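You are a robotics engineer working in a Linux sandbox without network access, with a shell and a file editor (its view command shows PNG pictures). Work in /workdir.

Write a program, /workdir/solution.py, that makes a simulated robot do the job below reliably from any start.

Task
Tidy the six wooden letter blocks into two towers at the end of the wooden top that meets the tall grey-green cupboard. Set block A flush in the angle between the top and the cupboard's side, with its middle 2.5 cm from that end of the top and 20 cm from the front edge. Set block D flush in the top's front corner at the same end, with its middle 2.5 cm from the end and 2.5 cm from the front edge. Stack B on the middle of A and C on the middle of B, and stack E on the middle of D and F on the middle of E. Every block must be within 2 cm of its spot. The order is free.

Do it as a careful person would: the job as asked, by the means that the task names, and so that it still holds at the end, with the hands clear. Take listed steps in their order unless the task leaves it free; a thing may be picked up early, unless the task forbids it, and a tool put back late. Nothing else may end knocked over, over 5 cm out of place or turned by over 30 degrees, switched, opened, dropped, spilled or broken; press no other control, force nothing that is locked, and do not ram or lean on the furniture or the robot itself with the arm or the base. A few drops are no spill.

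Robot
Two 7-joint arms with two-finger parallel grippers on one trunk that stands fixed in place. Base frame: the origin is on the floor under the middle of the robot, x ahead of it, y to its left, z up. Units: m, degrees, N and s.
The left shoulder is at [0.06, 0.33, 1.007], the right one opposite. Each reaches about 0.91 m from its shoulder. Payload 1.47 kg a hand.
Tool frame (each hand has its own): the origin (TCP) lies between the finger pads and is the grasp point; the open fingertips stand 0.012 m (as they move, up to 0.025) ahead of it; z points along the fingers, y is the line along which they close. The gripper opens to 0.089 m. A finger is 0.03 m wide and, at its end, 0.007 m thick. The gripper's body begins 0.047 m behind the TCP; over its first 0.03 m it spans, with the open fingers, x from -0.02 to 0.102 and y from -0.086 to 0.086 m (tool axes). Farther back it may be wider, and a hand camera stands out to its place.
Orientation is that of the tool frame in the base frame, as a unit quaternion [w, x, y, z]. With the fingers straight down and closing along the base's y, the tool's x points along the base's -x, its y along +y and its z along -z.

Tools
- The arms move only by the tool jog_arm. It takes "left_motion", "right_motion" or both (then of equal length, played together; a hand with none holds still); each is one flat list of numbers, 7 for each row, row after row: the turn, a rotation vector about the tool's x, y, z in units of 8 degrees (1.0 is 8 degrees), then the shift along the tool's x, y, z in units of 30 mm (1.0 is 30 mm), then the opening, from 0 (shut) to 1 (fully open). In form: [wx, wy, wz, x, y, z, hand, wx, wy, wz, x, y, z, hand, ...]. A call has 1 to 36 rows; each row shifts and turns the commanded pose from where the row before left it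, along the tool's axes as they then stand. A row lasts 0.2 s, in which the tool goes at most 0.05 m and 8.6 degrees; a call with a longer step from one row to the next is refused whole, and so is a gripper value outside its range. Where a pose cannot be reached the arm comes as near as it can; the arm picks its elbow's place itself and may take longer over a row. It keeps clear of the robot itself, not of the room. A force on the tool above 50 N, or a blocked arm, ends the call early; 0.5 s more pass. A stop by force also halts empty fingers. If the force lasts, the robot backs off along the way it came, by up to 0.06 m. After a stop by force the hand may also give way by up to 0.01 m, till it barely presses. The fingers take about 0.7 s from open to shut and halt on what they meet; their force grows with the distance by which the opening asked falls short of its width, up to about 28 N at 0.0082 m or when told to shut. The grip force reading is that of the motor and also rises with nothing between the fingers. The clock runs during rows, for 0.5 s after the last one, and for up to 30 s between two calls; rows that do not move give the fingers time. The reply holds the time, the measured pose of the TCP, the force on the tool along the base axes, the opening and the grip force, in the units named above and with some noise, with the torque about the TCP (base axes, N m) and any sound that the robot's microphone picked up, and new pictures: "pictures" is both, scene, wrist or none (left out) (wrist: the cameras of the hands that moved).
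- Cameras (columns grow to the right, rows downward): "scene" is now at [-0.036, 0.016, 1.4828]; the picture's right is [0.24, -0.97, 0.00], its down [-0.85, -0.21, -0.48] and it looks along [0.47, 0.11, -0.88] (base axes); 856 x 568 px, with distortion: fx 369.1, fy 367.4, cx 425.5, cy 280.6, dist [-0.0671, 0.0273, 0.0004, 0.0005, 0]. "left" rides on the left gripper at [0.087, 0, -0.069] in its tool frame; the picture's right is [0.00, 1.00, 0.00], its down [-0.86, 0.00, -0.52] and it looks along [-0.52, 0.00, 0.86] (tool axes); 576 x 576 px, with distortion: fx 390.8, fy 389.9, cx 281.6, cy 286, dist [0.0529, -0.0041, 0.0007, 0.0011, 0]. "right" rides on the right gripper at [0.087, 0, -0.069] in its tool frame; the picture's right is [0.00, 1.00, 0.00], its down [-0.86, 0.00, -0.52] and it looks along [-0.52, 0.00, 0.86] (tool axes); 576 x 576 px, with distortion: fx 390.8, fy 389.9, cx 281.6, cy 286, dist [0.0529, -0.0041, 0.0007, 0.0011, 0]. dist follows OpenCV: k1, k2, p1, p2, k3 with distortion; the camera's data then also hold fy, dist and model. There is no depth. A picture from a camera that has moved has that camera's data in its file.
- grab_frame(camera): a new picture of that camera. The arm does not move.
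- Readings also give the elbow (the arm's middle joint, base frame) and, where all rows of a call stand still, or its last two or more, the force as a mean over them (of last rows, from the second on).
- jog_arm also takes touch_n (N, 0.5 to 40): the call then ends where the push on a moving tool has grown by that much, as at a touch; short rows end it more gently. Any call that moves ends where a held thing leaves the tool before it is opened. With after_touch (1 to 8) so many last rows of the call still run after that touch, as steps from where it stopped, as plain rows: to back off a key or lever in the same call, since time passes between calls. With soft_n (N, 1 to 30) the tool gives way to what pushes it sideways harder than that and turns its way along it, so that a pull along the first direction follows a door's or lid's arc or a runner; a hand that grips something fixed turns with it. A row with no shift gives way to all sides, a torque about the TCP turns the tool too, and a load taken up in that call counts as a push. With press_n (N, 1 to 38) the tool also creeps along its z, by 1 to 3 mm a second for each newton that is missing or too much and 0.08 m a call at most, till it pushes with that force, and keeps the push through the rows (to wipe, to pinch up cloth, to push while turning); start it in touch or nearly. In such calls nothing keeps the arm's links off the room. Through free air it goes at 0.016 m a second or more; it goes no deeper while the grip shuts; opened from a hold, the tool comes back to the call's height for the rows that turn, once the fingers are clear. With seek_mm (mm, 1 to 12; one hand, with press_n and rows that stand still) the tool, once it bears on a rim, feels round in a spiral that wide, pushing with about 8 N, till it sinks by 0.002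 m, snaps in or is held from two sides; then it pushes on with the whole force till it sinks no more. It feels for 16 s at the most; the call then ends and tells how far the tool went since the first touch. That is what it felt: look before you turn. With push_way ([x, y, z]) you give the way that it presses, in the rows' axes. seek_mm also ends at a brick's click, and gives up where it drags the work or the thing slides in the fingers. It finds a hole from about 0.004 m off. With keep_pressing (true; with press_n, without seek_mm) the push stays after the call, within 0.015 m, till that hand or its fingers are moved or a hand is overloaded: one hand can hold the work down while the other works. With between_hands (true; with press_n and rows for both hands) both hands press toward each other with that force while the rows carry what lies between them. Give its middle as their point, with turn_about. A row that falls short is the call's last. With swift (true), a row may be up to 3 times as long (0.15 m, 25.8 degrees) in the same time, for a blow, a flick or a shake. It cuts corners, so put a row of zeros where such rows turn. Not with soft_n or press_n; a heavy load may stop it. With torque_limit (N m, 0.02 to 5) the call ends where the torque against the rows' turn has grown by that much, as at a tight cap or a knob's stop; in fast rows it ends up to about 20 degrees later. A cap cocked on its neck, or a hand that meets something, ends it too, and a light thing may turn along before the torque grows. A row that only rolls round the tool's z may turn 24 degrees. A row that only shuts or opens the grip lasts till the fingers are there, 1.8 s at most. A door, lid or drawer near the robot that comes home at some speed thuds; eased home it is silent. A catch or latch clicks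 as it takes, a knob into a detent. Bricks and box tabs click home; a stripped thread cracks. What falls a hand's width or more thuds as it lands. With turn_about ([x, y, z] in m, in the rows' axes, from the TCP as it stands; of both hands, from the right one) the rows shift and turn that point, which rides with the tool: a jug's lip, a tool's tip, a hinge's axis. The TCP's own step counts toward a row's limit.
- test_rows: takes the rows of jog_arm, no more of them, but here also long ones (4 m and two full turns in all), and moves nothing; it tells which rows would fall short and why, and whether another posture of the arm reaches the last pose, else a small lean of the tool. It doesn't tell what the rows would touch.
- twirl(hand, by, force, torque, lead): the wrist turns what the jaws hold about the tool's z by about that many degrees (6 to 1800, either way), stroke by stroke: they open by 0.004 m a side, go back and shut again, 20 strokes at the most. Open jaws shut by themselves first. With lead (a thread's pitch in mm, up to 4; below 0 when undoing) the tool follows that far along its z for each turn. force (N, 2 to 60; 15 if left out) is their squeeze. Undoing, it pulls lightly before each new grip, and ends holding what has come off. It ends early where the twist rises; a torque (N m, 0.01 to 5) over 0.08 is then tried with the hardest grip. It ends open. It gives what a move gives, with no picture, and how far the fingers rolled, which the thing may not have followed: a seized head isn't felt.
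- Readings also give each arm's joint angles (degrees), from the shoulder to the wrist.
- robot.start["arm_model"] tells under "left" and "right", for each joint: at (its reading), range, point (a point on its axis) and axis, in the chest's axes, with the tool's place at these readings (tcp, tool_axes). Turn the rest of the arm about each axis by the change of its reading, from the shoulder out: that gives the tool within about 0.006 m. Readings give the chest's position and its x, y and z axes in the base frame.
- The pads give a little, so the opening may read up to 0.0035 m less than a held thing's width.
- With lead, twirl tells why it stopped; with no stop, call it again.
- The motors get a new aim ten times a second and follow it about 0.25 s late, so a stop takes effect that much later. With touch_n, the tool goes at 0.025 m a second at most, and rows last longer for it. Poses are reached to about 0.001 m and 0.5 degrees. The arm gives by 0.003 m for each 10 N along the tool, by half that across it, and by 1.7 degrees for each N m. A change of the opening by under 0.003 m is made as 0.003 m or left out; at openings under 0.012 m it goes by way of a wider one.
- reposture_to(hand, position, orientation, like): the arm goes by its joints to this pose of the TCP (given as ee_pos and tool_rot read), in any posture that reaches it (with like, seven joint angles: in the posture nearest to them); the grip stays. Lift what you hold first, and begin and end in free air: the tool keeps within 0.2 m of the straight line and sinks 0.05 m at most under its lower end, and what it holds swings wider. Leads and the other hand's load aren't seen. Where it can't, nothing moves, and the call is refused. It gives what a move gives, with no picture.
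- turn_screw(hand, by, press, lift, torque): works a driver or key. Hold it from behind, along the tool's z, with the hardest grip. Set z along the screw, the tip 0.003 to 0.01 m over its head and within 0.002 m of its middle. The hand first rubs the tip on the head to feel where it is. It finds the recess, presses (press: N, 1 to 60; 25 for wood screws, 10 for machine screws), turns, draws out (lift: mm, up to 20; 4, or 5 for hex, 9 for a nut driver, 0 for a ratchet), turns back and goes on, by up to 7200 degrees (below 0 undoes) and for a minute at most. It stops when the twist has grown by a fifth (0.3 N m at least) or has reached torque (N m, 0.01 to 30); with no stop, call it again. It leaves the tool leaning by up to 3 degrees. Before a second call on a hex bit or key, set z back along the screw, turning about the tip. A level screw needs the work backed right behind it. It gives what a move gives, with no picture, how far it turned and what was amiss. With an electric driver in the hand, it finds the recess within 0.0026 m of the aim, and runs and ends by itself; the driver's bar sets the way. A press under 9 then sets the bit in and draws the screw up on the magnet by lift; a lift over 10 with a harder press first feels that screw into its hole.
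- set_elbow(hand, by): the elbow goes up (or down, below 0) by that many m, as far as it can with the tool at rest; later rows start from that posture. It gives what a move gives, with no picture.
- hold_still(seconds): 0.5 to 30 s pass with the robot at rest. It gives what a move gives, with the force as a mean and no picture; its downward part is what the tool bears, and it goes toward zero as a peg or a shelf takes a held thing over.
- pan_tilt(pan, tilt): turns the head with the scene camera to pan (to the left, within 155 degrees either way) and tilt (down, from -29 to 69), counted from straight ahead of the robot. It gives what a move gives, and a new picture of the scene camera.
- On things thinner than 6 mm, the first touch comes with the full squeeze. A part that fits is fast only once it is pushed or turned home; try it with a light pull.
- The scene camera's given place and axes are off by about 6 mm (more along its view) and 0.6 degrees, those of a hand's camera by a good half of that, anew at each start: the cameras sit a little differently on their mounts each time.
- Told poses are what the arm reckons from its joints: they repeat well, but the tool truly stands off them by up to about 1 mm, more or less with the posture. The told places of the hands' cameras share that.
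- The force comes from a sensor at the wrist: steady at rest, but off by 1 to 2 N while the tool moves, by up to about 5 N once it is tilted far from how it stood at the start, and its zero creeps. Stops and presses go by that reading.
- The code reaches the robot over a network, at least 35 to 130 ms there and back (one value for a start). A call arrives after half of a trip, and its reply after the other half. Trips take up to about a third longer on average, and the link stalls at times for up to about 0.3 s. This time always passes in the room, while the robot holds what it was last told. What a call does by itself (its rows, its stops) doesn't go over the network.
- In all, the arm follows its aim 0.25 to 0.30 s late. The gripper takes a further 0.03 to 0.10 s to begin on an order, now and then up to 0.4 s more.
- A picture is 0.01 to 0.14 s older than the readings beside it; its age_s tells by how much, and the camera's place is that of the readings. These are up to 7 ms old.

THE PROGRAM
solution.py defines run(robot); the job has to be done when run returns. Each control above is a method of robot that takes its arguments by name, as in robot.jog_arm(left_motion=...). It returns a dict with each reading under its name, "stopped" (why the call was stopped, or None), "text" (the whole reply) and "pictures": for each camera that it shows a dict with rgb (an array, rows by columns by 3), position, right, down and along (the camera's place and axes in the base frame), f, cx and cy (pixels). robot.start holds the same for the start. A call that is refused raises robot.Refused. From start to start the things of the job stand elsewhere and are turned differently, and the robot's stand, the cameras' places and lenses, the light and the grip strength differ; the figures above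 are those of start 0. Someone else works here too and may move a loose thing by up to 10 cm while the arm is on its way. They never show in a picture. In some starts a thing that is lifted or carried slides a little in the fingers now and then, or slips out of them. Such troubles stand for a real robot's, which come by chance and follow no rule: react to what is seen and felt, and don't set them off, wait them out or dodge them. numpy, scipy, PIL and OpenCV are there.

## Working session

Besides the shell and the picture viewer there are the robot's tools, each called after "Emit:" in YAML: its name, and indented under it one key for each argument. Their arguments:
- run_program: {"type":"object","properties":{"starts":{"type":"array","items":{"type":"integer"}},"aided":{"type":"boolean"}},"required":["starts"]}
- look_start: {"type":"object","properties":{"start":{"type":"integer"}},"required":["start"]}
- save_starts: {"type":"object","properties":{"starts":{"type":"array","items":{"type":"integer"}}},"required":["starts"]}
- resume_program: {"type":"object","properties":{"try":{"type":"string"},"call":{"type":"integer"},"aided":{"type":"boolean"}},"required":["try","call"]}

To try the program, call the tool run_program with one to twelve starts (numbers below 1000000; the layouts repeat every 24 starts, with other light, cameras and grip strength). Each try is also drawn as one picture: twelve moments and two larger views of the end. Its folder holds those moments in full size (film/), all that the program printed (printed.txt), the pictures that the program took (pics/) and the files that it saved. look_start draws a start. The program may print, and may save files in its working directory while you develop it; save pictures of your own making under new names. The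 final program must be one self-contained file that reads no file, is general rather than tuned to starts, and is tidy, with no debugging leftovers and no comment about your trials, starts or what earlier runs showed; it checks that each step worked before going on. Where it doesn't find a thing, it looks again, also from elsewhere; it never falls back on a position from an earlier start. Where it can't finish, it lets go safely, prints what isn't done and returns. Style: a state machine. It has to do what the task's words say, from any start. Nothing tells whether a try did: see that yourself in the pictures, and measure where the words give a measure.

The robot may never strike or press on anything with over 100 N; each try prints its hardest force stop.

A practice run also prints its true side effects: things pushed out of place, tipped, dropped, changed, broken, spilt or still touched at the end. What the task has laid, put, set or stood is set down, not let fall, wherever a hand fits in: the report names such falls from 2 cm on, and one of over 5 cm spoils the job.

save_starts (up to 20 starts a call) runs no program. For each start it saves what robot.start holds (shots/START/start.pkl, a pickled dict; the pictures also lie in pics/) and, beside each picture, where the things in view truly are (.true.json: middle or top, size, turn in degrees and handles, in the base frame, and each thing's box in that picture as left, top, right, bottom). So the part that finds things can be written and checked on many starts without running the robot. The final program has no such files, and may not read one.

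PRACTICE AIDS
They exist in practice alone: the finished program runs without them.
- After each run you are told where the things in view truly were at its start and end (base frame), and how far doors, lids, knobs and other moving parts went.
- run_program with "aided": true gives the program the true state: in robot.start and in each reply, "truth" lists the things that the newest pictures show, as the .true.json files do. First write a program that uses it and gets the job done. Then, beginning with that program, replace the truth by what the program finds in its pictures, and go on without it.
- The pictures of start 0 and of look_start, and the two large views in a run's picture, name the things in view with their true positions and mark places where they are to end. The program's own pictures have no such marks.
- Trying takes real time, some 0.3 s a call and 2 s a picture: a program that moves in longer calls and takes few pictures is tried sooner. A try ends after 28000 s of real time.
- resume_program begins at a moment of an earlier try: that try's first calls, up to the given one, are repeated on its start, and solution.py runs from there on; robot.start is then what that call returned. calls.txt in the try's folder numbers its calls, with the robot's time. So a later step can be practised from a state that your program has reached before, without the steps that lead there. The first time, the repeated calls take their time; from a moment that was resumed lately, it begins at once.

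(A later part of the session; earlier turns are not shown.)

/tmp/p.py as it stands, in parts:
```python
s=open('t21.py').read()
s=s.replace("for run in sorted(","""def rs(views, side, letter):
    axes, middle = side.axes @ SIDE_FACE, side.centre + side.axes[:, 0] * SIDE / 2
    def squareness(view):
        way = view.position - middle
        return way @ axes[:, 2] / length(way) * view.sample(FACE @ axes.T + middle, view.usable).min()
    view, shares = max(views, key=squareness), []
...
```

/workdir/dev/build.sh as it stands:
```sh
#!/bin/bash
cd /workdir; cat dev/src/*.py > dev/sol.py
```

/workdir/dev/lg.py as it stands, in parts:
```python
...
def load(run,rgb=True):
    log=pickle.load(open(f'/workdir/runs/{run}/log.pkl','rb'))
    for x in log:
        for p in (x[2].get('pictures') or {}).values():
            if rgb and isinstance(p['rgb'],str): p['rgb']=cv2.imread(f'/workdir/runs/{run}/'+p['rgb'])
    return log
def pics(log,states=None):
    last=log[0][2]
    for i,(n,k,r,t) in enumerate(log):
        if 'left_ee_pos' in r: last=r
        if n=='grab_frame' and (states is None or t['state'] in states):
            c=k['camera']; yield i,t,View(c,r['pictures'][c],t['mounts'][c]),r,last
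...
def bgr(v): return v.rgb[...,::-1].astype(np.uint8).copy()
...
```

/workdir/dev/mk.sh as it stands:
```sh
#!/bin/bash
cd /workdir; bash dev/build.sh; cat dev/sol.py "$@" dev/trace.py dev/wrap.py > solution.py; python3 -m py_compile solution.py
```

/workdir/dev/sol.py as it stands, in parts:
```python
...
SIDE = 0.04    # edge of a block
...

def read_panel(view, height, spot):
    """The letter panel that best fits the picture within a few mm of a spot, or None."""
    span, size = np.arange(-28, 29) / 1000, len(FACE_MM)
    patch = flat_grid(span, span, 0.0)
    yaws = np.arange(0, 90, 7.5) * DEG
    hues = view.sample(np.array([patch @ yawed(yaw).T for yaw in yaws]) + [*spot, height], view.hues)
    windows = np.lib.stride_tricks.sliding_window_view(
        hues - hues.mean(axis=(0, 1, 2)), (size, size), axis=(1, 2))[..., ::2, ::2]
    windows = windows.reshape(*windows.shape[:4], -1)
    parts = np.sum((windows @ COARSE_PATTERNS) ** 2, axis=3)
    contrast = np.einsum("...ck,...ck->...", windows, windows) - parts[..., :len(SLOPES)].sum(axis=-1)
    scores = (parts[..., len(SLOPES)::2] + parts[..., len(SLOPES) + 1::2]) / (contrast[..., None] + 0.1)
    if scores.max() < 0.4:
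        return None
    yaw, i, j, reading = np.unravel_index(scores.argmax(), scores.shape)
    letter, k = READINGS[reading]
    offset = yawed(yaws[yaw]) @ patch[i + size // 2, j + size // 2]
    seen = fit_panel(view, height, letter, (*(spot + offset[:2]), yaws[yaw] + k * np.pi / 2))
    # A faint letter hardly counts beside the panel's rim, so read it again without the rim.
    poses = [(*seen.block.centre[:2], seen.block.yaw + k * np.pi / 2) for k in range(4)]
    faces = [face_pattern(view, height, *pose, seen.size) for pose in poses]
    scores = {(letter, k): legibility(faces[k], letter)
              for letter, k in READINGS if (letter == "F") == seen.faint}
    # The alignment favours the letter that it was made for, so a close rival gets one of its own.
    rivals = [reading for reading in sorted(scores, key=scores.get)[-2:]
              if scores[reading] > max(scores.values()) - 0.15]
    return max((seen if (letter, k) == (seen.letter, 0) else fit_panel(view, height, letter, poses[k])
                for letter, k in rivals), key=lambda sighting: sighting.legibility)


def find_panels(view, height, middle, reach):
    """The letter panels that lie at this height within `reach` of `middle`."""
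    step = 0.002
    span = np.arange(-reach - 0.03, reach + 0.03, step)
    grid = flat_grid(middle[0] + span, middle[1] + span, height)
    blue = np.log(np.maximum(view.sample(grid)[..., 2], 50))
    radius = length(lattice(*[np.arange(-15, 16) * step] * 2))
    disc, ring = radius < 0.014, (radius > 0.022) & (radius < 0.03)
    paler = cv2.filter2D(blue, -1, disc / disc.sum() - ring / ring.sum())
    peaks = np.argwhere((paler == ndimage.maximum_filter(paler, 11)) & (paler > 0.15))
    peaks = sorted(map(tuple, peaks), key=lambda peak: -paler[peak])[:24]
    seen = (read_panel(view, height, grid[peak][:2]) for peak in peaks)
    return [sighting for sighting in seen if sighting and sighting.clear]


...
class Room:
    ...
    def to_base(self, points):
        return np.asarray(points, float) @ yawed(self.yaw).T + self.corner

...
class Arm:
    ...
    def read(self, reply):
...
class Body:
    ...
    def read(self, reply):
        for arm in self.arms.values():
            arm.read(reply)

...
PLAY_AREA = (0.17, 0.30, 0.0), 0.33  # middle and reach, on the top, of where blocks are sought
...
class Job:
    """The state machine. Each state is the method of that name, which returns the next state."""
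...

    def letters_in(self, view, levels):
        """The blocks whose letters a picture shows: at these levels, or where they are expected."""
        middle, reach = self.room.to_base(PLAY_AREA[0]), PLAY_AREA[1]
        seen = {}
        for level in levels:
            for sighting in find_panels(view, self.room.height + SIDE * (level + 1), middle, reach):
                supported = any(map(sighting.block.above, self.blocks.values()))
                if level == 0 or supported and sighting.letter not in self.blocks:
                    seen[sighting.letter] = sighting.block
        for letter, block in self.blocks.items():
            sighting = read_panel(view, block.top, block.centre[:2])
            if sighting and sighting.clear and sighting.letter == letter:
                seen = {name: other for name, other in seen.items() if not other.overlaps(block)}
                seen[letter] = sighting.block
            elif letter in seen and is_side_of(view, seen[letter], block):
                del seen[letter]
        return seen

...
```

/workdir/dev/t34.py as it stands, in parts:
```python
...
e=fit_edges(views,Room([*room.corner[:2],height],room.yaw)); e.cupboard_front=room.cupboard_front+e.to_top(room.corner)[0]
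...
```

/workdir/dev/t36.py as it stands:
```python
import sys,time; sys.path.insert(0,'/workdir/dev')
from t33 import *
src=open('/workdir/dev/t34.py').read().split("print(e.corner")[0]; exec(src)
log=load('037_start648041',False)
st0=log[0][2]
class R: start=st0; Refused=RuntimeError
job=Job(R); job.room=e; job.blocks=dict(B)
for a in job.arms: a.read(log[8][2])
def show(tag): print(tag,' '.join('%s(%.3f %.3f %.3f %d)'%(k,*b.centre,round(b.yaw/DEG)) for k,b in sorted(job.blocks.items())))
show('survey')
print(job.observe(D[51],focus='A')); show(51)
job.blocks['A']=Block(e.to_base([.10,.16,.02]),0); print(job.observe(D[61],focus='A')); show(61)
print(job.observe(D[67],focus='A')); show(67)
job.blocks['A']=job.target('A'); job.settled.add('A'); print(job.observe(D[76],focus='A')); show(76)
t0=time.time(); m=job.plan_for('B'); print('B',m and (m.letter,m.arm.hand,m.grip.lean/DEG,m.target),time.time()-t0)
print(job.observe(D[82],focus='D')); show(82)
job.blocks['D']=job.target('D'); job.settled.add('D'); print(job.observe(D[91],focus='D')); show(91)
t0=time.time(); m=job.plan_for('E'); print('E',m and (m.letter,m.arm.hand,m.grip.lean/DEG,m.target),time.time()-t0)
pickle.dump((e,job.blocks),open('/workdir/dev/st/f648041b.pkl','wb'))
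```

```bash
cd /workdir; cat dev/src/50_arm.py
```

```text
# ---------------------------------------------------------------------------- arms and routes

ROW_SHIFT, ROW_TURN, MAX_ROWS = 0.03, 8 * DEG, 36
FULL_OPENING = 0.089
EASY_ROLL = 145 * DEG  # the wrist rolls this far either way in any posture
UPRIGHT_REACH = 0.48   # with the hand hanging this far from the shoulder, the upper arm stands upright
CLEARANCE = 0.002  # least gap between the padded model of the arm and anything else
LEEWAY = np.array([[0.006], [0.03]])  # the gaps kept while travelling: to the room, to blocks
DETOUR_RISES = np.array([0.0, 0.03, 0.06, 0.1, 0.14])
INLAND = (0.14, 0.13, 0.0)  # a block may slip: it is carried this far from the top's front and end


@dataclass
class Pose:
    """A tool pose with level jaws. The camera's side faces `heading`; the wrist leans that way."""
    position: np.ndarray
    heading: float
    lean: float = 0.0

    @property
    def axes(self):
        return yawed(self.heading) @ turn([0, self.lean, 0]) @ np.diag([1.0, -1.0, -1.0])

    @property
    def facing(self):
        return np.array([np.cos(self.heading), np.sin(self.heading), 0.0])

    def shifted(self, by):
        return replace(self, position=self.position + by)

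    def at_height(self, z):
        return self.shifted(UP * (z - self.position[2]))


def between(start, end, step=ROW_SHIFT):
    """The poses, one for each row, that lead from start to end."""
    shift, spin, tip = end.position - start.position, end.heading - start.heading, end.lean - start.lean
    count = int(np.ceil(max(length(shift) / step, np.hypot(spin, tip) / ROW_TURN) - 1e-6))
    return [Pose(start.position + shift * t, start.heading + spin * t, start.lean + tip * t)
            for t in np.arange(1, count + 1) / max(count, 1)]


def fingertip_reach(opening):
    return np.interp(opening, [0.04, 0.062, FULL_OPENING], [0.0245, 0.021, 0.012])


def hand_spheres(opening):
    """The hand as spheres (x, y, z, radius) in the tool frame; all but the fingers are padded."""
    tip, half = fingertip_reach(opening), opening / 2
    one_side = [(x, half + 0.0035, tip - back, 0.004)
                for x in (-0.012, 0, 0.012) for back in (0.004, 0.012)]
    one_side += [(x, half + 0.007, tip - back, 0.008)
                 for x in (-0.009, 0.009) for back in (0.02, 0.032, 0.044)]
    one_side += [(0, half + 0.008, tip - 0.058, 0.021), (0, half + 0.03, -0.07, 0.018),  # linkage
                 (0.004, 0.028, -0.072, 0.03), (0, 0.014, -0.11, 0.04), (0, 0.014, -0.14, 0.042),
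                 (0, 0.015, -0.17, 0.044), (0, 0, -0.21, 0.048), (0, 0.008, -0.25, 0.05),  # wrist
                 (-0.052, 0.012, -0.089, 0.011), (-0.052, 0.012, -0.116, 0.011),  # box on the back
                 (0.093, 0.006, -0.079, 0.023), (0.06, 0, -0.11, 0.014)]  # camera and its strut
    return np.vstack([one_side, np.array(one_side) * [1, -1, 1, 1]])


# The forearm as spheres: along it from the wrist, along the wrist's bending axis, padded radius.
FOREARM = np.array([(0, 0.022, 0.05), (0, -0.05, 0.052), (-0.04, -0.06, 0.04), (-0.07, -0.054, 0.04),
                    (-0.1, -0.036, 0.042), (-0.14, 0, 0.054), (-0.2, 0, 0.054), (-0.26, 0, 0.06),
                    (-0.34, 0, 0.15)])
# A held block as points on its edges, a little inside so that it may rest on its support.
BLOCK_HULL = lattice(*[np.linspace(-1, 1, 3) * (SIDE / 2 - 0.003)] * 3).reshape(-1, 3)


@dataclass
class Route:
    """A checked chain of poses, and the arm's state at its end."""
    poses: list
    end: Pose
    joints: np.ndarray


class Arm:
    """One arm's kinematics, and where its hand was last reported."""

    def __init__(self, hand, start):
        model = start["arm_model"][hand]
        chest, origin = np.array(start["chest axes"]).T, np.array(start["chest position"])
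        self.hand = hand
        self.reference = np.radians(model["at"])
        self.limits = np.radians(model["range"]).T + [[6 * DEG], [-6 * DEG]]
        self.pivots = np.array(model["point"]) @ chest.T + origin
        self.hinges = np.array(model["axis"]) @ chest.T
        self.hinges /= length(self.hinges)[:, None]
        self.tcp = chest @ model["tcp"] + origin
        self.tool_axes = chest @ np.array(model["tool_axes"]).T
        self.shoulder, elbow, wrist = self.pivots[[0, 3, 4]]
        self.span = length(elbow - self.shoulder) + length(wrist - elbow) - 0.012
        self.wrist_back = (self.tcp - wrist) @ self.tool_axes[:, 2]
        self.wrist_aside = length(np.cross(self.tcp - wrist, self.tool_axes[:, 2]))
        self.read(start)
        picture = start["pictures"][hand]
        self.eye = (picture["position"] - self.pose.position) @ self.axes
        self.gaze = (picture["along"] - 0.2 * picture["down"]) @ self.axes  # clear of the fingers

    def read(self, reply):
        w, *xyz = reply[f"{self.hand}_tool_rot"]
        self.axes = Rotation.from_quat([*xyz, w]).as_matrix()
        self.pose = Pose(np.array(reply[f"{self.hand}_ee_pos"]),
                         heading=np.arctan2(self.axes[0, 1], -self.axes[1, 1]),
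                         lean=np.arctan2(-self.axes[2, 0], -self.axes[2, 2]))
        self.joints = np.radians(reply[f"{self.hand}_joint angles"])
        self.width = reply[f"{self.hand}_grip_width"]

    @property
    def here(self):
        return Route([], self.pose, self.joints)

    @property
    def holds_block(self):
        return SIDE - 0.0045 < self.width < SIDE * np.sqrt(2)

    def chain(self, joints):
        """The TCP, the tool's axes, and each joint's pivot and hinge."""
        axes, origin = np.eye(3), np.zeros(3)
        pivots, hinges = np.empty((7, 3)), np.empty((7, 3))
        for i, angle in enumerate(joints - self.reference):
            pivots[i], hinges[i] = axes @ self.pivots[i] + origin, axes @ self.hinges[i]
            axes = axes @ turn(self.hinges[i] * angle)
            origin = pivots[i] - axes @ self.pivots[i]
        return axes @ self.tcp + origin, axes @ self.tool_axes, pivots, hinges

    def reaches(self, pose, slack=0.0):
        along = pose.axes[:, 2]
        way = pose.position - self.wrist_back * along - self.shoulder
        return np.hypot(way @ along, length(np.cross(way, along)) - self.wrist_aside) < self.span + slack

    def step(self, joints, pose):
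        """The joints at a nearby pose, by the least motion, and the forearm's spheres; or None."""
        goal_axes = pose.axes
        for _ in range(8):
            tcp, axes, pivots, hinges = self.chain(joints)
            error = np.r_[pose.position - tcp, 0.3 * turn_of(goal_axes @ axes.T)]
            if length(error) < 0.001:
                break
            slopes = np.vstack([np.cross(hinges, tcp - pivots).T, 0.3 * hinges.T])
            joints = joints + slopes.T @ np.linalg.solve(slopes @ slopes.T + 1e-5 * np.eye(6), error)
        else:
            return None
        forward = hinges[4] * np.sign(hinges[4] @ (pivots[4] - pivots[3]))
        return joints, pivots[4] + FOREARM[:, :2] @ np.array([forward, hinges[5]])

    def homeward(self, point):
        """The level direction from a point to the shoulder."""
        way = (self.shoulder - point) * [1, 1, 0]
        return way / length(way)

    def roll(self, point, heading):
        """How far the wrist is rolled from the middle of its range, where the camera's side
        faces away from the shoulder."""
        return wrap(heading - bearing(point - self.shoulder))

    def hanging_at(self, place):
        """A pose with the fingers straight down, and the wrist rolled much as it is now."""
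        roll = np.clip(self.roll(self.pose.position, self.pose.heading), -EASY_ROLL, EASY_ROLL)
        return Pose(place, bearing(place - self.shoulder) + roll)

    def in_turn(self, rolls):
        """These rolls in the order that takes the least turning."""
        return sorted(rolls, reverse=bool(self.roll(self.pose.position, self.pose.heading) > 0))

    def looking_at(self, point, heading, lean, distance):
        pose = Pose(point, heading, lean)
        return pose.shifted(-pose.axes @ (self.eye + distance * self.gaze / length(self.gaze)))


class Pilot:
    """Finds routes for one arm among given blocks, with a given opening and load. All its margins
    are less by `slack`, so that a move once begun doesn't fail for a hair's breadth."""

    def __init__(self, arm, room, blocks, opening, load=None, slack=0.0):
        self.arm, self.room, self.blocks, self.slack = arm, room, list(blocks), slack
        self.spheres, self.loaded = hand_spheres(opening), load is not None
        if self.loaded:
            hull = BLOCK_HULL @ (turn([0, load.lean, 0]) @ yawed(load.askew)).T + load.offset
            self.spheres = np.vstack([self.spheres, np.column_stack([hull, np.zeros(len(hull))])])

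    def gaps(self, pose):
        """Two rows: each sphere's distance from the room, and from the blocks."""
        centres = self.spheres[:, :3] @ pose.axes.T + pose.position
        to_blocks = np.ones(len(centres))
        for block in self.blocks:
            to_blocks = np.minimum(to_blocks, box_distance(centres, block.centre, block.axes, SIDE / 2))
        return np.array([self.room.distance(centres), to_blocks]) - self.spheres[:, 3] + self.slack

    def fits(self, pose):
        return self.arm.reaches(pose, self.slack) and self.gaps(pose).min() > CLEARANCE

    def straight(self, before, *stops, leeway=CLEARANCE):
        """The route that follows `before` straight through these stops, or None. A part that
        starts too close to something may move as long as it comes no closer."""
        poses, last = [], before.end
        for stop in stops:
            poses += between(last, stop)
            last = stop
        allowed = np.minimum(self.gaps(before.end) - 0.001,
                             np.clip(self.gaps(last) - 0.001, CLEARANCE, leeway))
        for pose in reversed(poses):
            if not self.arm.reaches(pose, self.slack) or (self.gaps(pose) < allowed).any():
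                return None
        joints, forearm = self.arm.step(before.joints, before.end) or (before.joints, None)
        if forearm is None:
            return None
        allowed = np.minimum(self.room.distance(forearm) - FOREARM[:, 2] - 0.001, CLEARANCE) - self.slack
        play = (4 if self.slack else 1) * DEG
        low, high = np.minimum(self.arm.limits[0], joints), np.maximum(self.arm.limits[1], joints)
        for pose in poses:
            joints, forearm = self.arm.step(joints, pose) or (joints, None)
            if (forearm is None or (joints < low - play).any() or (joints > high + play).any()
                    or (self.room.distance(forearm) - FOREARM[:, 2] < allowed).any()):
                return None
        return Route(poses, last, joints)

    def above(self, pose, rise):
        """A pose this much higher, drawn back toward the shoulder as far as needed; or None."""
        if rise < 0.001:
            return pose
        home = self.arm.homeward(pose.position)
        raised = (pose.shifted(UP * rise + home * back) for back in np.arange(0, rise + 0.03, 0.02))
        return first(filter(self.fits, raised))

    def ways(self, start, end):
        """Pairs of places to pass between two poses, the best first. The wrist turns from the one
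        to the other; near the top's front edge it has the most room for that."""
        ends = self.room.to_top(np.array([start.position, end.position]))
        sideways = np.clip(self.room.to_top(self.arm.shoulder)[1], 0.2, 0.42)
        inland, inside, outside = (self.room.to_base([(depth, sideways, 0)] * 2)
                                   for depth in (INLAND[0], 0.07, -0.06))
        if self.loaded:
            return self.room.to_base(np.maximum(ends, INLAND)), inland, (), inside
        return (), inside, outside

    def travel(self, before, goal):
        """A route to the goal that stays as low as it can, turning the wrist whichever way works."""
        if not self.fits(goal):
            return None
        start = before.end
        short = wrap(goal.heading - start.heading)
        low, high = sorted([start.position[2], goal.position[2]])
        for way, z in itertools.product(self.ways(start, goal), (low, *high + DETOUR_RISES)):
            for spin in (short, short - np.copysign(2 * np.pi, short)):
                end = replace(goal, heading=start.heading + spin)
                stops = [self.above(pose, z - pose.position[2]) for pose in (start, end)]
                if all(stops):
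                    via = [Pose(place, stop.heading, stop.lean * self.loaded).at_height(stop.position[2])
                           for place, stop in zip(way, stops)]
                    route = self.straight(before, stops[0], *via, stops[1], end, leeway=LEEWAY)
                    if route:
                        return route
        return None


# ---------------------------------------------------------------------------- planning a move

LEANS = np.array([0, 13, 26, 33, 40, -13, -26, -38]) * DEG
TWISTS = np.array([0, *np.outer(np.arange(4, 33, 4), [1, -1]).ravel()]) * DEG
FINGER_RISE = SIDE + 0.008  # takes the fingers just over the other blocks
CARRY_RISE = SIDE + 0.028   # the same for a held block, which may slide down in the fingers
NEARLY_DOWN = 0.007        # the last stretch above a support, which is made slowly
LOOK_RISE = 0.075


@dataclass(eq=False)
class Grip:
    """How a block sits in the hand: the lean at which it is level, its middle in the tool, and
    how far it is turned from square to the jaws."""
    lean: float
    offset: np.ndarray
    askew: float = 0.0

    @classmethod
    def leaning(cls, lean, askew=0.0):
        """The deepest grip at this lean that keeps the fingertips off the block's support."""
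        lowest = fingertip_reach(SIDE) * np.cos(lean) + 0.016 * abs(np.sin(lean))
        return cls(lean, np.array([0, 0, (lowest + 0.006 - SIDE / 2) / np.cos(lean)]), askew)

    @property
    def width(self):
        return SIDE * (np.cos(self.askew) + abs(np.sin(self.askew)))

    @property
    def opening(self):
        return self.width + (0.012 if self.askew else 0.02)

    def pose(self, block):
        """The tool's pose on a block, with the camera's side toward the block's own x."""
        pose = Pose(block.centre, block.yaw + self.askew, self.lean)
        return pose.shifted(-pose.axes @ self.offset)


GRIPS = [Grip.leaning(lean) for lean in LEANS]
# Only for fetching a block out of a tight place: grips by its upright edges, and low fingertip grips.
FETCHING_GRIPS = [
    *(Grip.leaning(lean, askew * DEG) for lean in LEANS for askew in (45, 28, -28)),
    *(Grip(lean * DEG, np.array([0, 0, depth]), askew * DEG)
      for lean, depth in ((40, 0.027), (-38, 0.027), (-50, 0.016),
                          (-50, 0.027), (-58, 0.027), (-66, 0.027))
      for askew in (0, 14, -14, 28, -28, 45))]
# Pairs of grips that differ by a quarter turn: taking with one and setting with the other tips a block.
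TIPPING_GRIPS = [[Grip(lean * DEG, np.array([0, 0, 0.022])) for lean in pair]
< truncated lines 306-330 >
...Block(self.target.centre, block.yaw + self.target.yaw - self.source.yaw)

    def like(self, other):
        return ((self.letter, self.arm, self.grip) == (other.letter, other.arm, other.grip)
                and abs(wrap(self.source.yaw - other.source.yaw)) < 20 * DEG
                and not self.source.differs(other.source))


def facing_like(pose, other):
    """The pose with its heading unwound to lie nearest the other's."""
    return replace(pose, heading=other.heading + wrap(pose.heading - other.heading))


def entries(grasp):
    """The poses from which open fingers go straight to a grasp: from above, or along the fingers."""
    return grasp.shifted(UP * FINGER_RISE), grasp.shifted(-grasp.axes[:, 2] * 0.055)


class Planner:
    """Chooses the arm, the grip and the routes for moving one block among the others."""

    def __init__(self, arms, busy, room, blocks, letter, failed, slack=0.0):
        self.arms, self.busy, self.room, self.slack = arms, busy, room, slack
        self.letter, self.failed = letter, failed
        self.others = [block for name, block in blocks.items() if name != letter]
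        self.takings = {}  # the routes onto the block that have been sought

    def empty(self, arm, grip, *also):
        return Pilot(arm, self.room, [*self.others, *also], grip.opening, slack=self.slack)

    def loaded(self, arm, grip):
        return Pilot(arm, self.room, self.others, grip.width, grip, self.slack)

    # The legs of a move. Each continues a route, and gives None where there is no way.

    def to_block(self, arm, before, grip, block):
        """To a place over the block from which the camera sees it and the fingers can go around it."""
        pilot, grasp = self.empty(arm, grip, block), grip.pose(block)
        for entry in filter(pilot.fits, entries(grasp)):
            lookout = pilot.above(entry, LOOK_RISE - (entry.position - grasp.position)[2])
            route = lookout and pilot.travel(before, lookout)
            if route and self.onto_block(arm, route, grip, block):
                return route
        return None

    def onto_block(self, arm, before, grip, block):
        pilot, grasp = self.empty(arm, grip, block), facing_like(grip.pose(block), before.end)
        return first(pilot.straight(before, entry, grasp) for entry in entries(grasp))

    def lift(self, arm, before, grip):
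        """Take the block up to carrying height, first drawing it out from under anything over it."""
        pilot, pose = self.loaded(arm, grip), before.end
        rise = self.room.height + SIDE / 2 + CARRY_RISE - (pose.position + pose.axes @ grip.offset)[2]
        for up, back in ((0.012, 0), (0.008, 0.03), (0.004, 0.03), (0.004, 0.06)):
            out = pose.shifted(UP * up + pose.facing * np.copysign(back, pose.lean))
            lifted = pilot.above(out, rise - up)
            route = lifted and pilot.straight(before, out, lifted)
            if route:
                return route
        return None

    def to_target(self, arm, before, grip, target):
        """Lift the block, and bring it to where the camera sees the support under it."""
        pilot, pose = self.loaded(arm, grip), grip.pose(target)
        eye = pose.position + pose.axes @ arm.eye - target.centre
        slope = (eye[2] + SIDE / 2) / max(eye @ pose.facing - SIDE / 2, 0.01)
        hover = pilot.above(pose, np.clip(SIDE * slope + 0.004, SIDE, 0.07) if slope < 2 else SIDE)
        lift = hover and self.lift(arm, before, grip)
        carry = lift and pilot.travel(lift, hover)
        return carry and replace(carry, poses=lift.poses + carry.poses)

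    def onto_target(self, arm, before, grip, target):
        """To just above the support, with the block level."""
        pose = facing_like(grip.pose(target), before.end)
        return self.loaded(arm, grip).straight(before, pose.shifted(UP * 0.016),
                                               pose.shifted(UP * NEARLY_DOWN))

    def off_block(self, arm, before, grip, block):
        """Take the open fingers off a block, upward or else sideways, to where it can be seen."""
        pilot, pose = self.empty(arm, grip, block), before.end
        for way in (UP * FINGER_RISE, pose.facing * 0.045 + UP * 0.012):
            lookout = pilot.above(pose.shifted(way), LOOK_RISE - way[2])
            route = lookout and pilot.straight(before, pose.shifted(way), lookout)
            if route:
                return route
        return None

    def slide(self, arm, before, source, target):
        """Down beside the block, on until it stands on the target, and back off it."""
        route = self.onto_block(arm, before, PUSH, source)
        end = facing_like(PUSH.pose(target), before.end)
        return route and self.empty(arm, PUSH).straight(
            before, *route.poses, end.shifted(end.axes[:, 1] * PUSH.gap), end)

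    def rehearse_taking(self, arm, grip, block):
        key = arm, grip, block.yaw, *block.centre
        if key not in self.takings:
            route = self.to_block(arm, arm.here, grip, block)
            route = route and self.onto_block(arm, route, grip, block)
            self.takings[key] = route if route and self.lift(arm, route, grip) else None
        return self.takings[key]

    def rehearse_setting(self, arm, before, grip, target):
        """The route that carries the block to its target, if it can be set down there; or None."""
        carry = self.to_target(arm, before, grip, target)
        route = carry and self.onto_target(arm, carry, grip, target)
        route = route and self.empty(arm, grip).straight(route, route.end.shifted(-UP * NEARLY_DOWN))
        return route and self.off_block(arm, route, grip, target) and carry

    # The choices, each with a cost.

    def tightness(self, arm, grip, block):
        """A cost for the hand's nearness to other things at a block; None where it doesn't fit."""
        pilot, pose = self.empty(arm, grip), grip.pose(block)
        if not pilot.fits(pose):
            return None
        centres = pilot.spheres[:, :3] @ pose.axes.T + pose.position
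        off_support = centres[:, 2] - pilot.spheres[:, 3] > block.centre[2] - SIDE / 2 + 0.016
        return 200 * max(0.012 - pilot.gaps(pose)[:, off_support].min(), 0)

    def grasps(self, arm, grip, sides):
        costs = [(self.tightness(arm, grip, side), side) for side in sides]
        return [(cost, side) for cost, side in costs if cost is not None]

    def settings(self, arm, grip, target, twists):
        """Ways to set a block on a target: square to it, or twisted where the reach needs that."""
        found = []
        for twist in twists:
            corner_out = SIDE / 2 * (np.cos(twist) + abs(np.sin(twist)))
            off_end = max(corner_out + 0.001 - self.room.to_top(target.centre)[1], 0)
            centre = target.centre + yawed(self.room.yaw) @ [0, off_end, 0]
            for side in Block(centre, target.yaw + twist).sides:
                cost = self.tightness(arm, grip, side)
                if cost is not None:
                    found.append((cost + abs(twist) / DEG, side))
            if len(found) >= 8:
                break
        return sorted(found, key=lambda choice: choice[0])

    def exposure(self, carry):
        """A cost for carrying a block long, high or near the front edge."""
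        depth, _, height = self.room.to_top(np.array([pose.position for pose in carry.poses])).T
        return np.sum(height * INLAND[0] / np.clip(depth, 0.03, INLAND[0]))

    def best_that_works(self, options):
        """Of (cost, Move) pairs, the best of the few cheapest that can be made all the way; or None."""
        failures, working = Counter(), []
        for cost, move in sorted(options, key=lambda option: option[0]):
            setting = move.arm, move.release, move.target.yaw, *move.target.centre
            if len(working) == 6 or failures[setting] >= 2 or any(map(move.like, self.failed)):
                continue
            taken = self.rehearse_taking(move.arm, move.grip, move.source)
            carry = taken and self.rehearse_setting(move.arm, taken, move.release, move.target)
            if carry:
                working.append((cost + self.exposure(carry), move))
            elif taken:
                failures[setting] += 1
        return min(working, key=lambda option: option[0])[1] if working else None

    def options(self, arm, grip, grasps, release, settings):
        """A (cost, Move) pair for each of these grasps with each of these settings."""
        beside_cupboard = self.room.to_top(arm.shoulder)[1] < 0
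        base = (2 * abs(grip.lean) + (grip.lean < 0) + 2 * bool(grip.askew)
                + (arm is not self.busy) + 0.5 * beside_cupboard)
        for (cost_a, a), (cost_b, b) in itertools.product(grasps, settings):
            spin = abs(arm.roll(a.centre, a.yaw) - arm.roll(b.centre, b.yaw))
            yield base + cost_a + cost_b + 0.4 * spin, Move(self.letter, arm, grip, a, release, b)

    def can_take(self, source, grips):
        return any(self.rehearse_taking(arm, grip, side) for grip in grips for arm in self.arms
                   for _, side in self.grasps(arm, grip, source.sides))

    def plan(self, source, target, twists=(0.0,), grips=GRIPS, suits=lambda move: True):
        """The cheapest Move from source to target that suits and works, or None."""
        options = []
        for arm, grip in itertools.product(self.arms, grips):
            grasps = self.grasps(arm, grip, source.sides)
            if grasps:
                settings = self.settings(arm, grip, target, twists)
                options += self.options(arm, grip, grasps, grip, settings)
        return self.best_that_works(option for option in options if suits(option[1]))

    def free_places(self, source, target):
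        """Roomy places on the top, clear of the towers, the handiest first."""
        depths, sideways = np.arange(0.07, 0.25, 0.03), np.arange(0.13, 0.5, 0.03)
        grid = flat_grid(depths, sideways, SIDE / 2).reshape(-1, 3)
        room_around = self.room.clutter_distance(grid)
        grid = self.room.to_base(grid)
        for block in self.others:
            room_around = np.minimum(room_around, length((grid - block.centre)[:, :2]) - SIDE / 2)
        cost = (length(grid - source.centre) + 1.5 * length(grid - target.centre)
                - 3 * np.minimum(room_around, 0.1))
        return [Block(grid[i], self.room.yaw) for i in np.argsort(cost) if room_around[i] > 0.05]

    def plan_aside(self, source, places, suits=lambda move: True, goes_on=lambda move: True):
        """A Move to one of these free places, or None."""
        grips = first(grips for grips in (GRIPS, FETCHING_GRIPS) if self.can_take(source, grips)) or []
        for place in places[:6] + places[6::4][:6]:
            for yaw in (0, 22 * DEG, -22 * DEG):
                move = self.plan(source, replace(place, yaw=place.yaw + yaw), grips=grips, suits=suits)
                if move and goes_on(move):
                    return move
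        return None

    def plan_setting(self, source, target, most_twist=0.0):
        """A Move to the target, or else to a place from which the block can go on to it; or None."""
        twists = TWISTS[np.abs(TWISTS) <= most_twist + 1e-6]
        if not any(self.settings(arm, grip, target, twists) for arm in self.arms for grip in GRIPS):
            return None
        return self.plan(source, target, twists) or self.plan_aside(
            source, self.free_places(source, target),
            goes_on=lambda move: self.plan(move.target, target, twists))

    def plan_slide(self, source, target):
        """A Move that slides a block on the top to a target that lies just behind it, or None."""
        way = (target.centre - source.centre) @ target.axes[:, 0]
        in_line = 0 < way < max(RUN_UPS) + 0.01 and not source.differs(target.set_back(way))
        if not in_line or self.room.is_stacked(target):
            return None
        source, target = (block.facing(target.yaw + np.pi / 2) for block in (source, target))
        for arm in self.arms:
            move = Move(self.letter, arm, PUSH, source, PUSH, target)
            route = not any(map(move.like, self.failed)) and self.to_block(arm, arm.here, PUSH, source)
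            route = route and self.slide(arm, route, source, target)
            if route and self.off_block(arm, route, PUSH, target):
                return move
        return None

    def plan_run_up(self, source, target):
        """A Move toward a place from which the block can be slid to the target, or None."""
        return first(self.plan_slide(place, target) and self.plan_setting(source, place)
                     for place in map(target.set_back, RUN_UPS))

    def plan_toward(self, source, target):
        """The next Move on the block's way to the target, which leaves it as square to the target
        as the arms' reach allows; or None."""
        move = self.plan_slide(source, target)
        if move or not self.can_take(source, GRIPS):
            return move or self.plan_aside(source, self.free_places(source, target))
        return (first(self.plan_setting(source, target, most * DEG) for most in (0, 4))
                or self.plan_run_up(source, target)
                or first(self.plan_setting(source, target, most * DEG) for most in (8, 16, 32)))

    def plan_tipping(self, source):
        """A Move that turns a block's side at +x up, or None."""
        places, options = self.free_places(source, source), []
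        for arm, (grip, release) in itertools.product(self.arms, TIPPING_GRIPS):
            grasps = self.grasps(arm, grip, [source.sides[0 if grip.lean > 0 else 2]])
            for place in places[:16:2] if grasps else []:
                settings = self.settings(arm, release, place, [0.0, 45 * DEG])
                options += self.options(arm, grip, grasps, release, settings)
        return self.best_that_works(options)

    def plan_righting(self, source):
        """A Move that turns a block's side at +x up, or takes it to where that can be done; or None."""
        return self.plan_tipping(source) or self.plan_aside(
            source, self.free_places(source, source),
            suits=lambda move: np.cos(move.turns(source).yaw - self.room.yaw) < -0.5,
            goes_on=lambda move: self.plan_tipping(move.turns(source)))

    def place_for_held(self, move):
        """A free place on which the block in the hand can be set down, or None."""
        arm, grip = move.arm, move.release
        held = Block(arm.pose.position, arm.pose.heading)
        for place in self.free_places(held, held)[:24:2]:
            settings = [side for _, side in self.settings(arm, grip, place, [0.0, 45 * DEG])]
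            for side in sorted(settings, key=lambda side: abs(wrap(side.yaw - held.yaw))):
                if side.apart(move.target) > SIDE and self.rehearse_setting(arm, arm.here, grip, side):
                    return side
        return None
```

```bash
cd /workdir; head -20 dev/t33.py; python3 dev/t36.py 2>&1 | tail -12
cat > dev/t39.py <<'EOF'
# fix 2 alone: use the old letter reader (which misreads B as E in one picture) with the new letters_in
import sys,time,re; sys.path.insert(0,'/workdir/dev')
from t33 import *
exec(open('/workdir/dev/t34.py').read().split("print(e.corner")[0])
import sol
old=open('/workdir/dev/src_v1/20_letters.py').read()
exec(old[old.index('def read_panel'):old.index('def find_panels')], sol.__dict__)
log=load('037_start648041',False)
class R: start=log[0][2]; Refused=RuntimeError
job=sol.Job(R); job.room=e; job.blocks=dict(B)
print('raw finds', [(s.letter, s.block.centre.round(3)) for s in sol.find_panels(D[61], e.height+SIDE, e.to_base(PLAY_AREA[0]), PLAY_AREA[1])])
print('letters_in', {k: b.centre.round(3) for k, b in job.letters_in(D[61], (0,)).items()})
EOF
python3 dev/t39.py
```

```text
import sys,time,json,glob,os; sys.path.insert(0,'/workdir/dev')
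from lg import *
def views_of(run):
    M={h:np.zeros(6) for h in (*HANDS,'scene')}; out=[]
    for p in sorted(glob.glob(f'/workdir/runs/{run}/pics/*.png')):
        cam=p[:-4].split('_')[-1]; j=json.load(open(p[:-4]+'.json'))
        pic={k:(np.array(v) if isinstance(v,list) else v) for k,v in j.items()}; pic['rgb']=cv2.imread(p)[...,::-1].copy()
        out.append((int(os.path.basename(p)[:3]),View(cam,pic,M[cam])))
    return out,M
if __name__=='__main__':
    V,M=views_of('036_start648041'); print([(n,v.camera) for n,v in V]); print(V[-1][1].picture.keys())
({'A', 'B'}, set())
61 A(0.607 -0.063 0.870 90) B(0.713 0.073 0.870 40) C(0.591 0.063 0.870 22) D(0.580 0.230 0.870 89) E(0.710 0.139 0.870 90) F(0.590 0.140 0.870 90)
({'A'}, set())
67 A(0.608 -0.062 0.870 89) B(0.713 0.073 0.870 40) C(0.591 0.063 0.870 22) D(0.580 0.230 0.870 89) E(0.710 0.139 0.870 90) F(0.590 0.140 0.870 90)
({'A'}, set())
76 A(0.706 -0.198 0.870 0) B(0.713 0.073 0.870 40) C(0.591 0.063 0.870 22) D(0.580 0.230 0.870 89) E(0.710 0.139 0.870 90) F(0.590 0.140 0.870 90)
B ('B', 'left', np.float64(33.0), Block(centre=array([ 0.6959, -0.0028,  0.8698]), yaw=np.float64(3.5235244804753005))) 71.70763611793518
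({'D'}, set())
82 A(0.706 -0.198 0.870 0) B(0.713 0.073 0.870 40) C(0.591 0.063 0.870 22) D(0.579 0.230 0.870 90) E(0.710 0.139 0.870 90) F(0.590 0.140 0.870 90)
({'A', 'D'}, set())
91 A(0.706 -0.198 0.870 0) B(0.713 0.073 0.870 40) C(0.591 0.063 0.870 22) D(0.531 -0.198 0.870 90) E(0.710 0.139 0.870 90) F(0.590 0.140 0.870 90)
E ('E', 'left', np.float64(26.0), Block(centre=array([ 0.5307, -0.1977,  0.9098]), yaw=np.float64(1.5687557182416514))) 0.520411491394043
raw finds [('A', array([ 0.607, -0.063,  0.87 ])), ('E', array([0.712, 0.071, 0.87 ]))]
letters_in {'A': array([ 0.607, -0.063,  0.87 ]), 'B': array([0.712, 0.072, 0.87 ])}
```

```bash
cd /workdir; cat > dev/x_doubt.py <<'EOF'

_pf = Job.plan_for
def _p(self, letter):
    if letter == 'C' and 'C' not in self.doubted: return None
    return _pf(self, letter)
Job.plan_for = _p
EOF
bash dev/mk.sh dev/x_doubt.py
```

```text
(no output)
```

Emit:
run_program:
  starts: [648041]

```text
start 648041: the program ran to its end; ended at 515 s after 152 calls; force stops 0; side effects: none; picture: runs/038_start648041/film.png
truly, at the start (base frame, m): letter block middle [0.7, 0.23, 0.87], turned 90.0 degrees; letter block middle [0.713, 0.073, 0.87], turned 40.0 degrees; letter block middle [0.592, 0.063, 0.87], turned 22.0 degrees; letter block middle [0.58, 0.23, 0.87], turned 90.0 degrees; letter block middle [0.71, 0.14, 0.87], turned 90.0 degrees; letter block middle [0.59, 0.14, 0.87], turned 90.0 degrees; used nappy middle [0.61, 0.35, 0.877]; fresh nappy middle [0.6, 0.53, 0.861]
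truly, at the end (base frame, m): letter block middle [0.706, -0.199, 0.87], turned 0.0 degrees; letter block middle [0.706, -0.199, 0.91], turned -82.0 degrees; letter block middle [0.707, -0.199, 0.95], turned 15.0 degrees; letter block middle [0.531, -0.198, 0.87], turned 90.0 degrees; letter block middle [0.532, -0.196, 0.91], turned 90.0 degrees; letter block middle [0.533, -0.196, 0.95], turned 90.0 degrees; linen cupboard door middle [0.638, -0.484, 1.07], turned to 0.0 degrees (shut 0.0, open 100.0); fresh nappy middle [0.6, 0.53, 0.861]; used nappy middle [0.61, 0.35, 0.877]; bath thermometer power button middle [0.59, 0.695, 0.875], slid to -0.0 (shut 0.0, open 0.002)
truly, parts that move: bath thermometer power button slides from 0 (shut) to 2 (open) mm: -0 at the start, -0 to -0 on the way, -0 at the end; linen cupboard door turns from 0 (shut) to 100 (open) degrees: 0 at the start, 0 to 0 on the way, 0 at the end; wipes warmer power button slides from 0 (shut) to 2 (open) mm: -0 at the start, -0 to -0 on the way, -0 at the end; wipes warmer lid turns from 0 (shut) to 105 (open) degrees: -0 at the start, -0 to -0 on the way, -0 at the end; baby scale tare button slides from 0 (shut) to 2 (open) mm: -0 at the start, -0 to -0 on the way, -0 at the end; cleaning cupboard door turns from 0 (shut) to 100 (open) degrees: 0 at the start, 0 to 0 on the way, 0 at the end
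8 find_top>FIND_CORNER
10 find_corner>SURVEY
room [ 0.5055 -0.2224  0.85  ] -0.11 0.051 ABCDEF
38 A:l l13 h180>180 [ 0.576 -0.093  0.87 ]
48 A:r l26 h180>90 
60 B:l l33 h-140>180 [ 0.696 -0.063  0.87 ]
72 B:r l33 h-180>98 
88 choose>CHOOSE
88 choose>RECONSIDER
90 reconsider>CHOOSE
90 C:r l40 h-158>106 
99 grasp>CHOOSE
99 choose>SEARCH
101 search>CHOOSE
101 C:r l40 h112>106 
112 D:r l26 h180>180 
122 E:l l26 h90>90 
135 F:l l26 h90>90 
Both towers stand.
cpu 346
```

```bash
cd /workdir; cat dev/lg.py | head -40; sed -n 88,104p runs/038_start648041/calls.txt | cut -c1-160; ls runs/038_start648041 | head -80
```

```text
import sys,pickle; sys.path.insert(0,'/workdir/dev')
from sol import *; from mont import mont
np.set_printoptions(precision=4, suppress=True, linewidth=200)
def load(run,rgb=True):
    log=pickle.load(open(f'/workdir/runs/{run}/log.pkl','rb'))
    for x in log:
        for p in (x[2].get('pictures') or {}).values():
            if rgb and isinstance(p['rgb'],str): p['rgb']=cv2.imread(f'/workdir/runs/{run}/'+p['rgb'])
    return log
def pics(log,states=None):
    last=log[0][2]
    for i,(n,k,r,t) in enumerate(log):
        if 'left_ee_pos' in r: last=r
        if n=='grab_frame' and (states is None or t['state'] in states):
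            c=k['camera']; yield i,t,View(c,r['pictures'][c],t['mounts'][c]),r,last
def truth(r): return [x for x in r.get('truth',[]) if x['name']=='letter block']
def bgr(v): return v.rgb[...,::-1].astype(np.uint8).copy()
def survey_of(run):
    log=load(run); M={h:np.zeros(6) for h in (*HANDS,'scene')}
    V=[View(v.camera,v.picture,M[v.camera]) for i,t,v,r,_ in pics(log,('survey',))]
    over=[v for i,t,v,r,_ in pics(log,('find_top',)) if v.camera=='scene'][-1]
    c,y,f=next(t['room'] for i,t,*_ in pics(log,('survey',))); room=Room(c,y); room.cupboard_front=f
    rec=[(v,s) for v in V for s in find_panels(v,c[2]+.04,room.to_base([.17,.3,0]),.33)]
    h,e=calibrate(rec,{k:M[k] for k in HANDS},c[2]); room.corner[2]=h
    B={}
    for v,s in rec:
        a=read_panel(v,h+.04,v.lift(s.pixel[None],h+.04)[0,:2])
        if a and a.clear: B[a.letter]=a.block
    return over,V,room,B
def held_truth(log):
    """for pictures with a block in hand: true offset in the tool (mm) minus nominal, and tilt"""
    for i,t,v,r,last in pics(log,('grasp','set_down')):
        m=t['move']; h=m[1]
        if not .035<last[h+'_grip_width']<.044: continue
        w,*q=last[h+'_tool_rot']; R=Rotation.from_quat([*q,w]).as_matrix(); p=np.array(last[h+'_ee_pos'])
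        T=truth(r)
        if not T: continue
        x=min(T,key=lambda x:length(np.array(x['centre'])-p))
        if length(np.array(x['centre'])-p)>.04: continue
        yield i,t,v,R,p,x,((np.array(x['centre'])-p)@R-m[3])*1000
88 305.9 s set_elbow
89 310.2 s jog_arm
90 310.4 s grab_frame
91 344.7 s jog_arm
92 345.7 s set_elbow
93 350.8 s jog_arm
94 350.9 s grab_frame
95 356.4 s jog_arm
96 357.9 s jog_arm
97 359.6 s jog_arm
98 361.2 s jog_arm
99 361.4 s grab_frame
100 364.9 s jog_arm
101 365.1 s grab_frame
102 397.7 s jog_arm
103 397.9 s grab_frame
104 402.8 s jog_arm
calls.txt
f000_left.png
f000_right.png
f000_scene.png
f002_left.png
f004_right.png
f009_scene.png
f010_scene.png
f012_right.png
f014_right.png
f016_right.png
f018_right.png
f020_right.png
f022_right.png
f026_left.png
f028_left.png
f030_left.png
f032_left.png
f034_left.png
f036_left.png
f038_left.png
f040_left.png
f048_left.png
f052_right.png
f060_right.png
f064_left.png
f072_left.png
f077_right.png
f081_right.png
f086_right.png
f090_left.png
f094_right.png
f099_right.png
f101_right.png
f103_right.png
f107_right.png
f112_right.png
f114_right.png
f122_right.png
f126_left.png
f130_left.png
f135_left.png
f137_left.png
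f141_left.png
f146_left.png
f148_left.png
f150_left.png
film
film.png
gaps.pkl
log.pkl
pics
printed.txt
solution.py
```

View /workdir/runs/038_start648041/film.png

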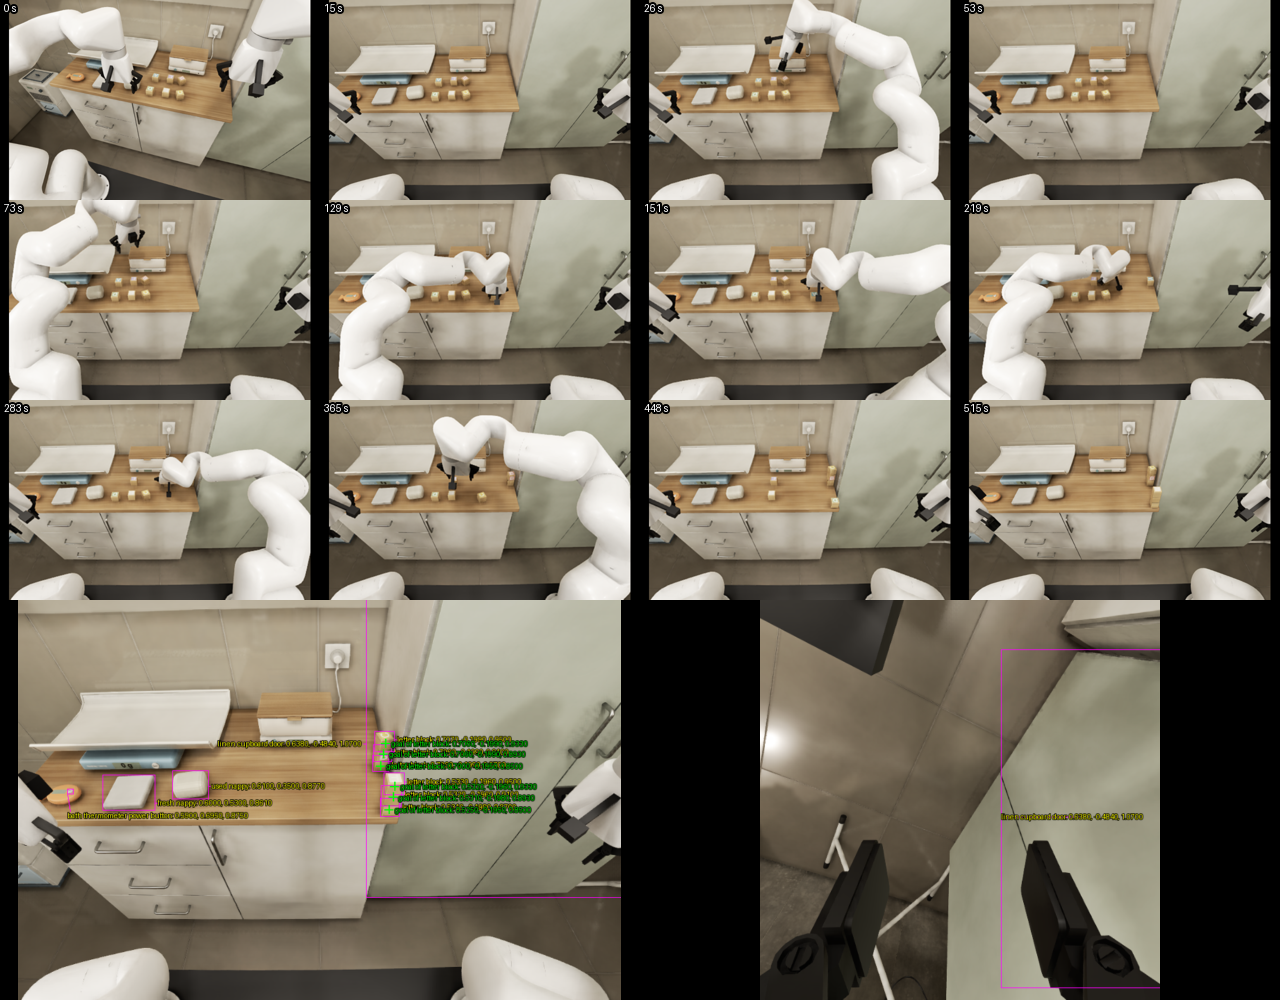

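```bash
cd /workdir; cat > dev/t40.py <<'EOF'
import sys; sys.path.insert(0,'/workdir/dev')
from lg import *
log=load('038_start648041')
for i in range(93,108):
    n,k,r,t=log[i]
    print(i,n,t['state'],r.get('clock'),r.get('right_ee_pos'),r.get('right_grip_width'),r.get('right_wrist_force'),r.get('stopped'),'C',t['blocks'].get('C',(None,))[0])
ims=[bgr(v) for i,t,v,r,_ in pics(log) if i in (94,99,101,103)]
cv2.imwrite('/workdir/dev/m1.png',np.vstack([np.hstack(ims[:2]),np.hstack(ims[2:])]))
EOF
python3 dev/t40.py
```

```text
93 jog_arm approach 350.8 [0.5795, 0.0583, 0.961] 0.06 [2.5, 1.9, 1.2] None C [0.592  0.0626 0.87  ]
94 grab_frame approach None None None None None C [0.592  0.0626 0.87  ]
95 jog_arm grasp 356.4 [0.5789, 0.0578, 0.8849] 0.06 [2.6, 2.1, 0.9] None C [0.5903 0.0629 0.87  ]
96 jog_arm grasp 357.9 [0.5789, 0.0578, 0.885] 0.0 [2.4, 1.9, 1.0] None C [0.5903 0.0629 0.87  ]
97 jog_arm grasp 359.6 [0.5789, 0.0578, 0.885] 0.06 [2.5, 2.0, 0.9] None C [0.5903 0.0629 0.87  ]
98 jog_arm grasp 361.2 [0.5791, 0.0585, 0.9447] 0.06 [2.5, 2.0, 1.1] None C [0.5903 0.0629 0.87  ]
99 grab_frame grasp None None None None None C [0.5903 0.0629 0.87  ]
100 jog_arm search 364.9 [0.5226, 0.0729, 1.0635] 0.0888 [0.8, 1.2, 0.1] None C None
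101 grab_frame search None None None None None C None
102 jog_arm approach 397.7 [0.5663, -0.012, 0.9604] 0.06 [-0.2, 2.7, -0.8] None C [ 0.5712 -0.0233  0.87  ]
103 grab_frame approach None None None None None C [ 0.5712 -0.0233  0.87  ]
104 jog_arm grasp 402.8 [0.567, -0.0107, 0.8852] 0.06 [-0.1, 2.5, -0.7] None C [ 0.5721 -0.0226  0.87  ]
105 jog_arm grasp 404.5 [0.5674, -0.0105, 0.8857] 0.04 [-0.2, 2.1, 2.0] None C [ 0.5721 -0.0226  0.87  ]
106 jog_arm carry 407.8 [0.7026, -0.1855, 1.0047] 0.04 [-0.4, 2.6, -1.1] None C [ 0.5721 -0.0226  0.87  ]
107 grab_frame set_down None None None None None C [ 0.5721 -0.0226  0.87  ]
```

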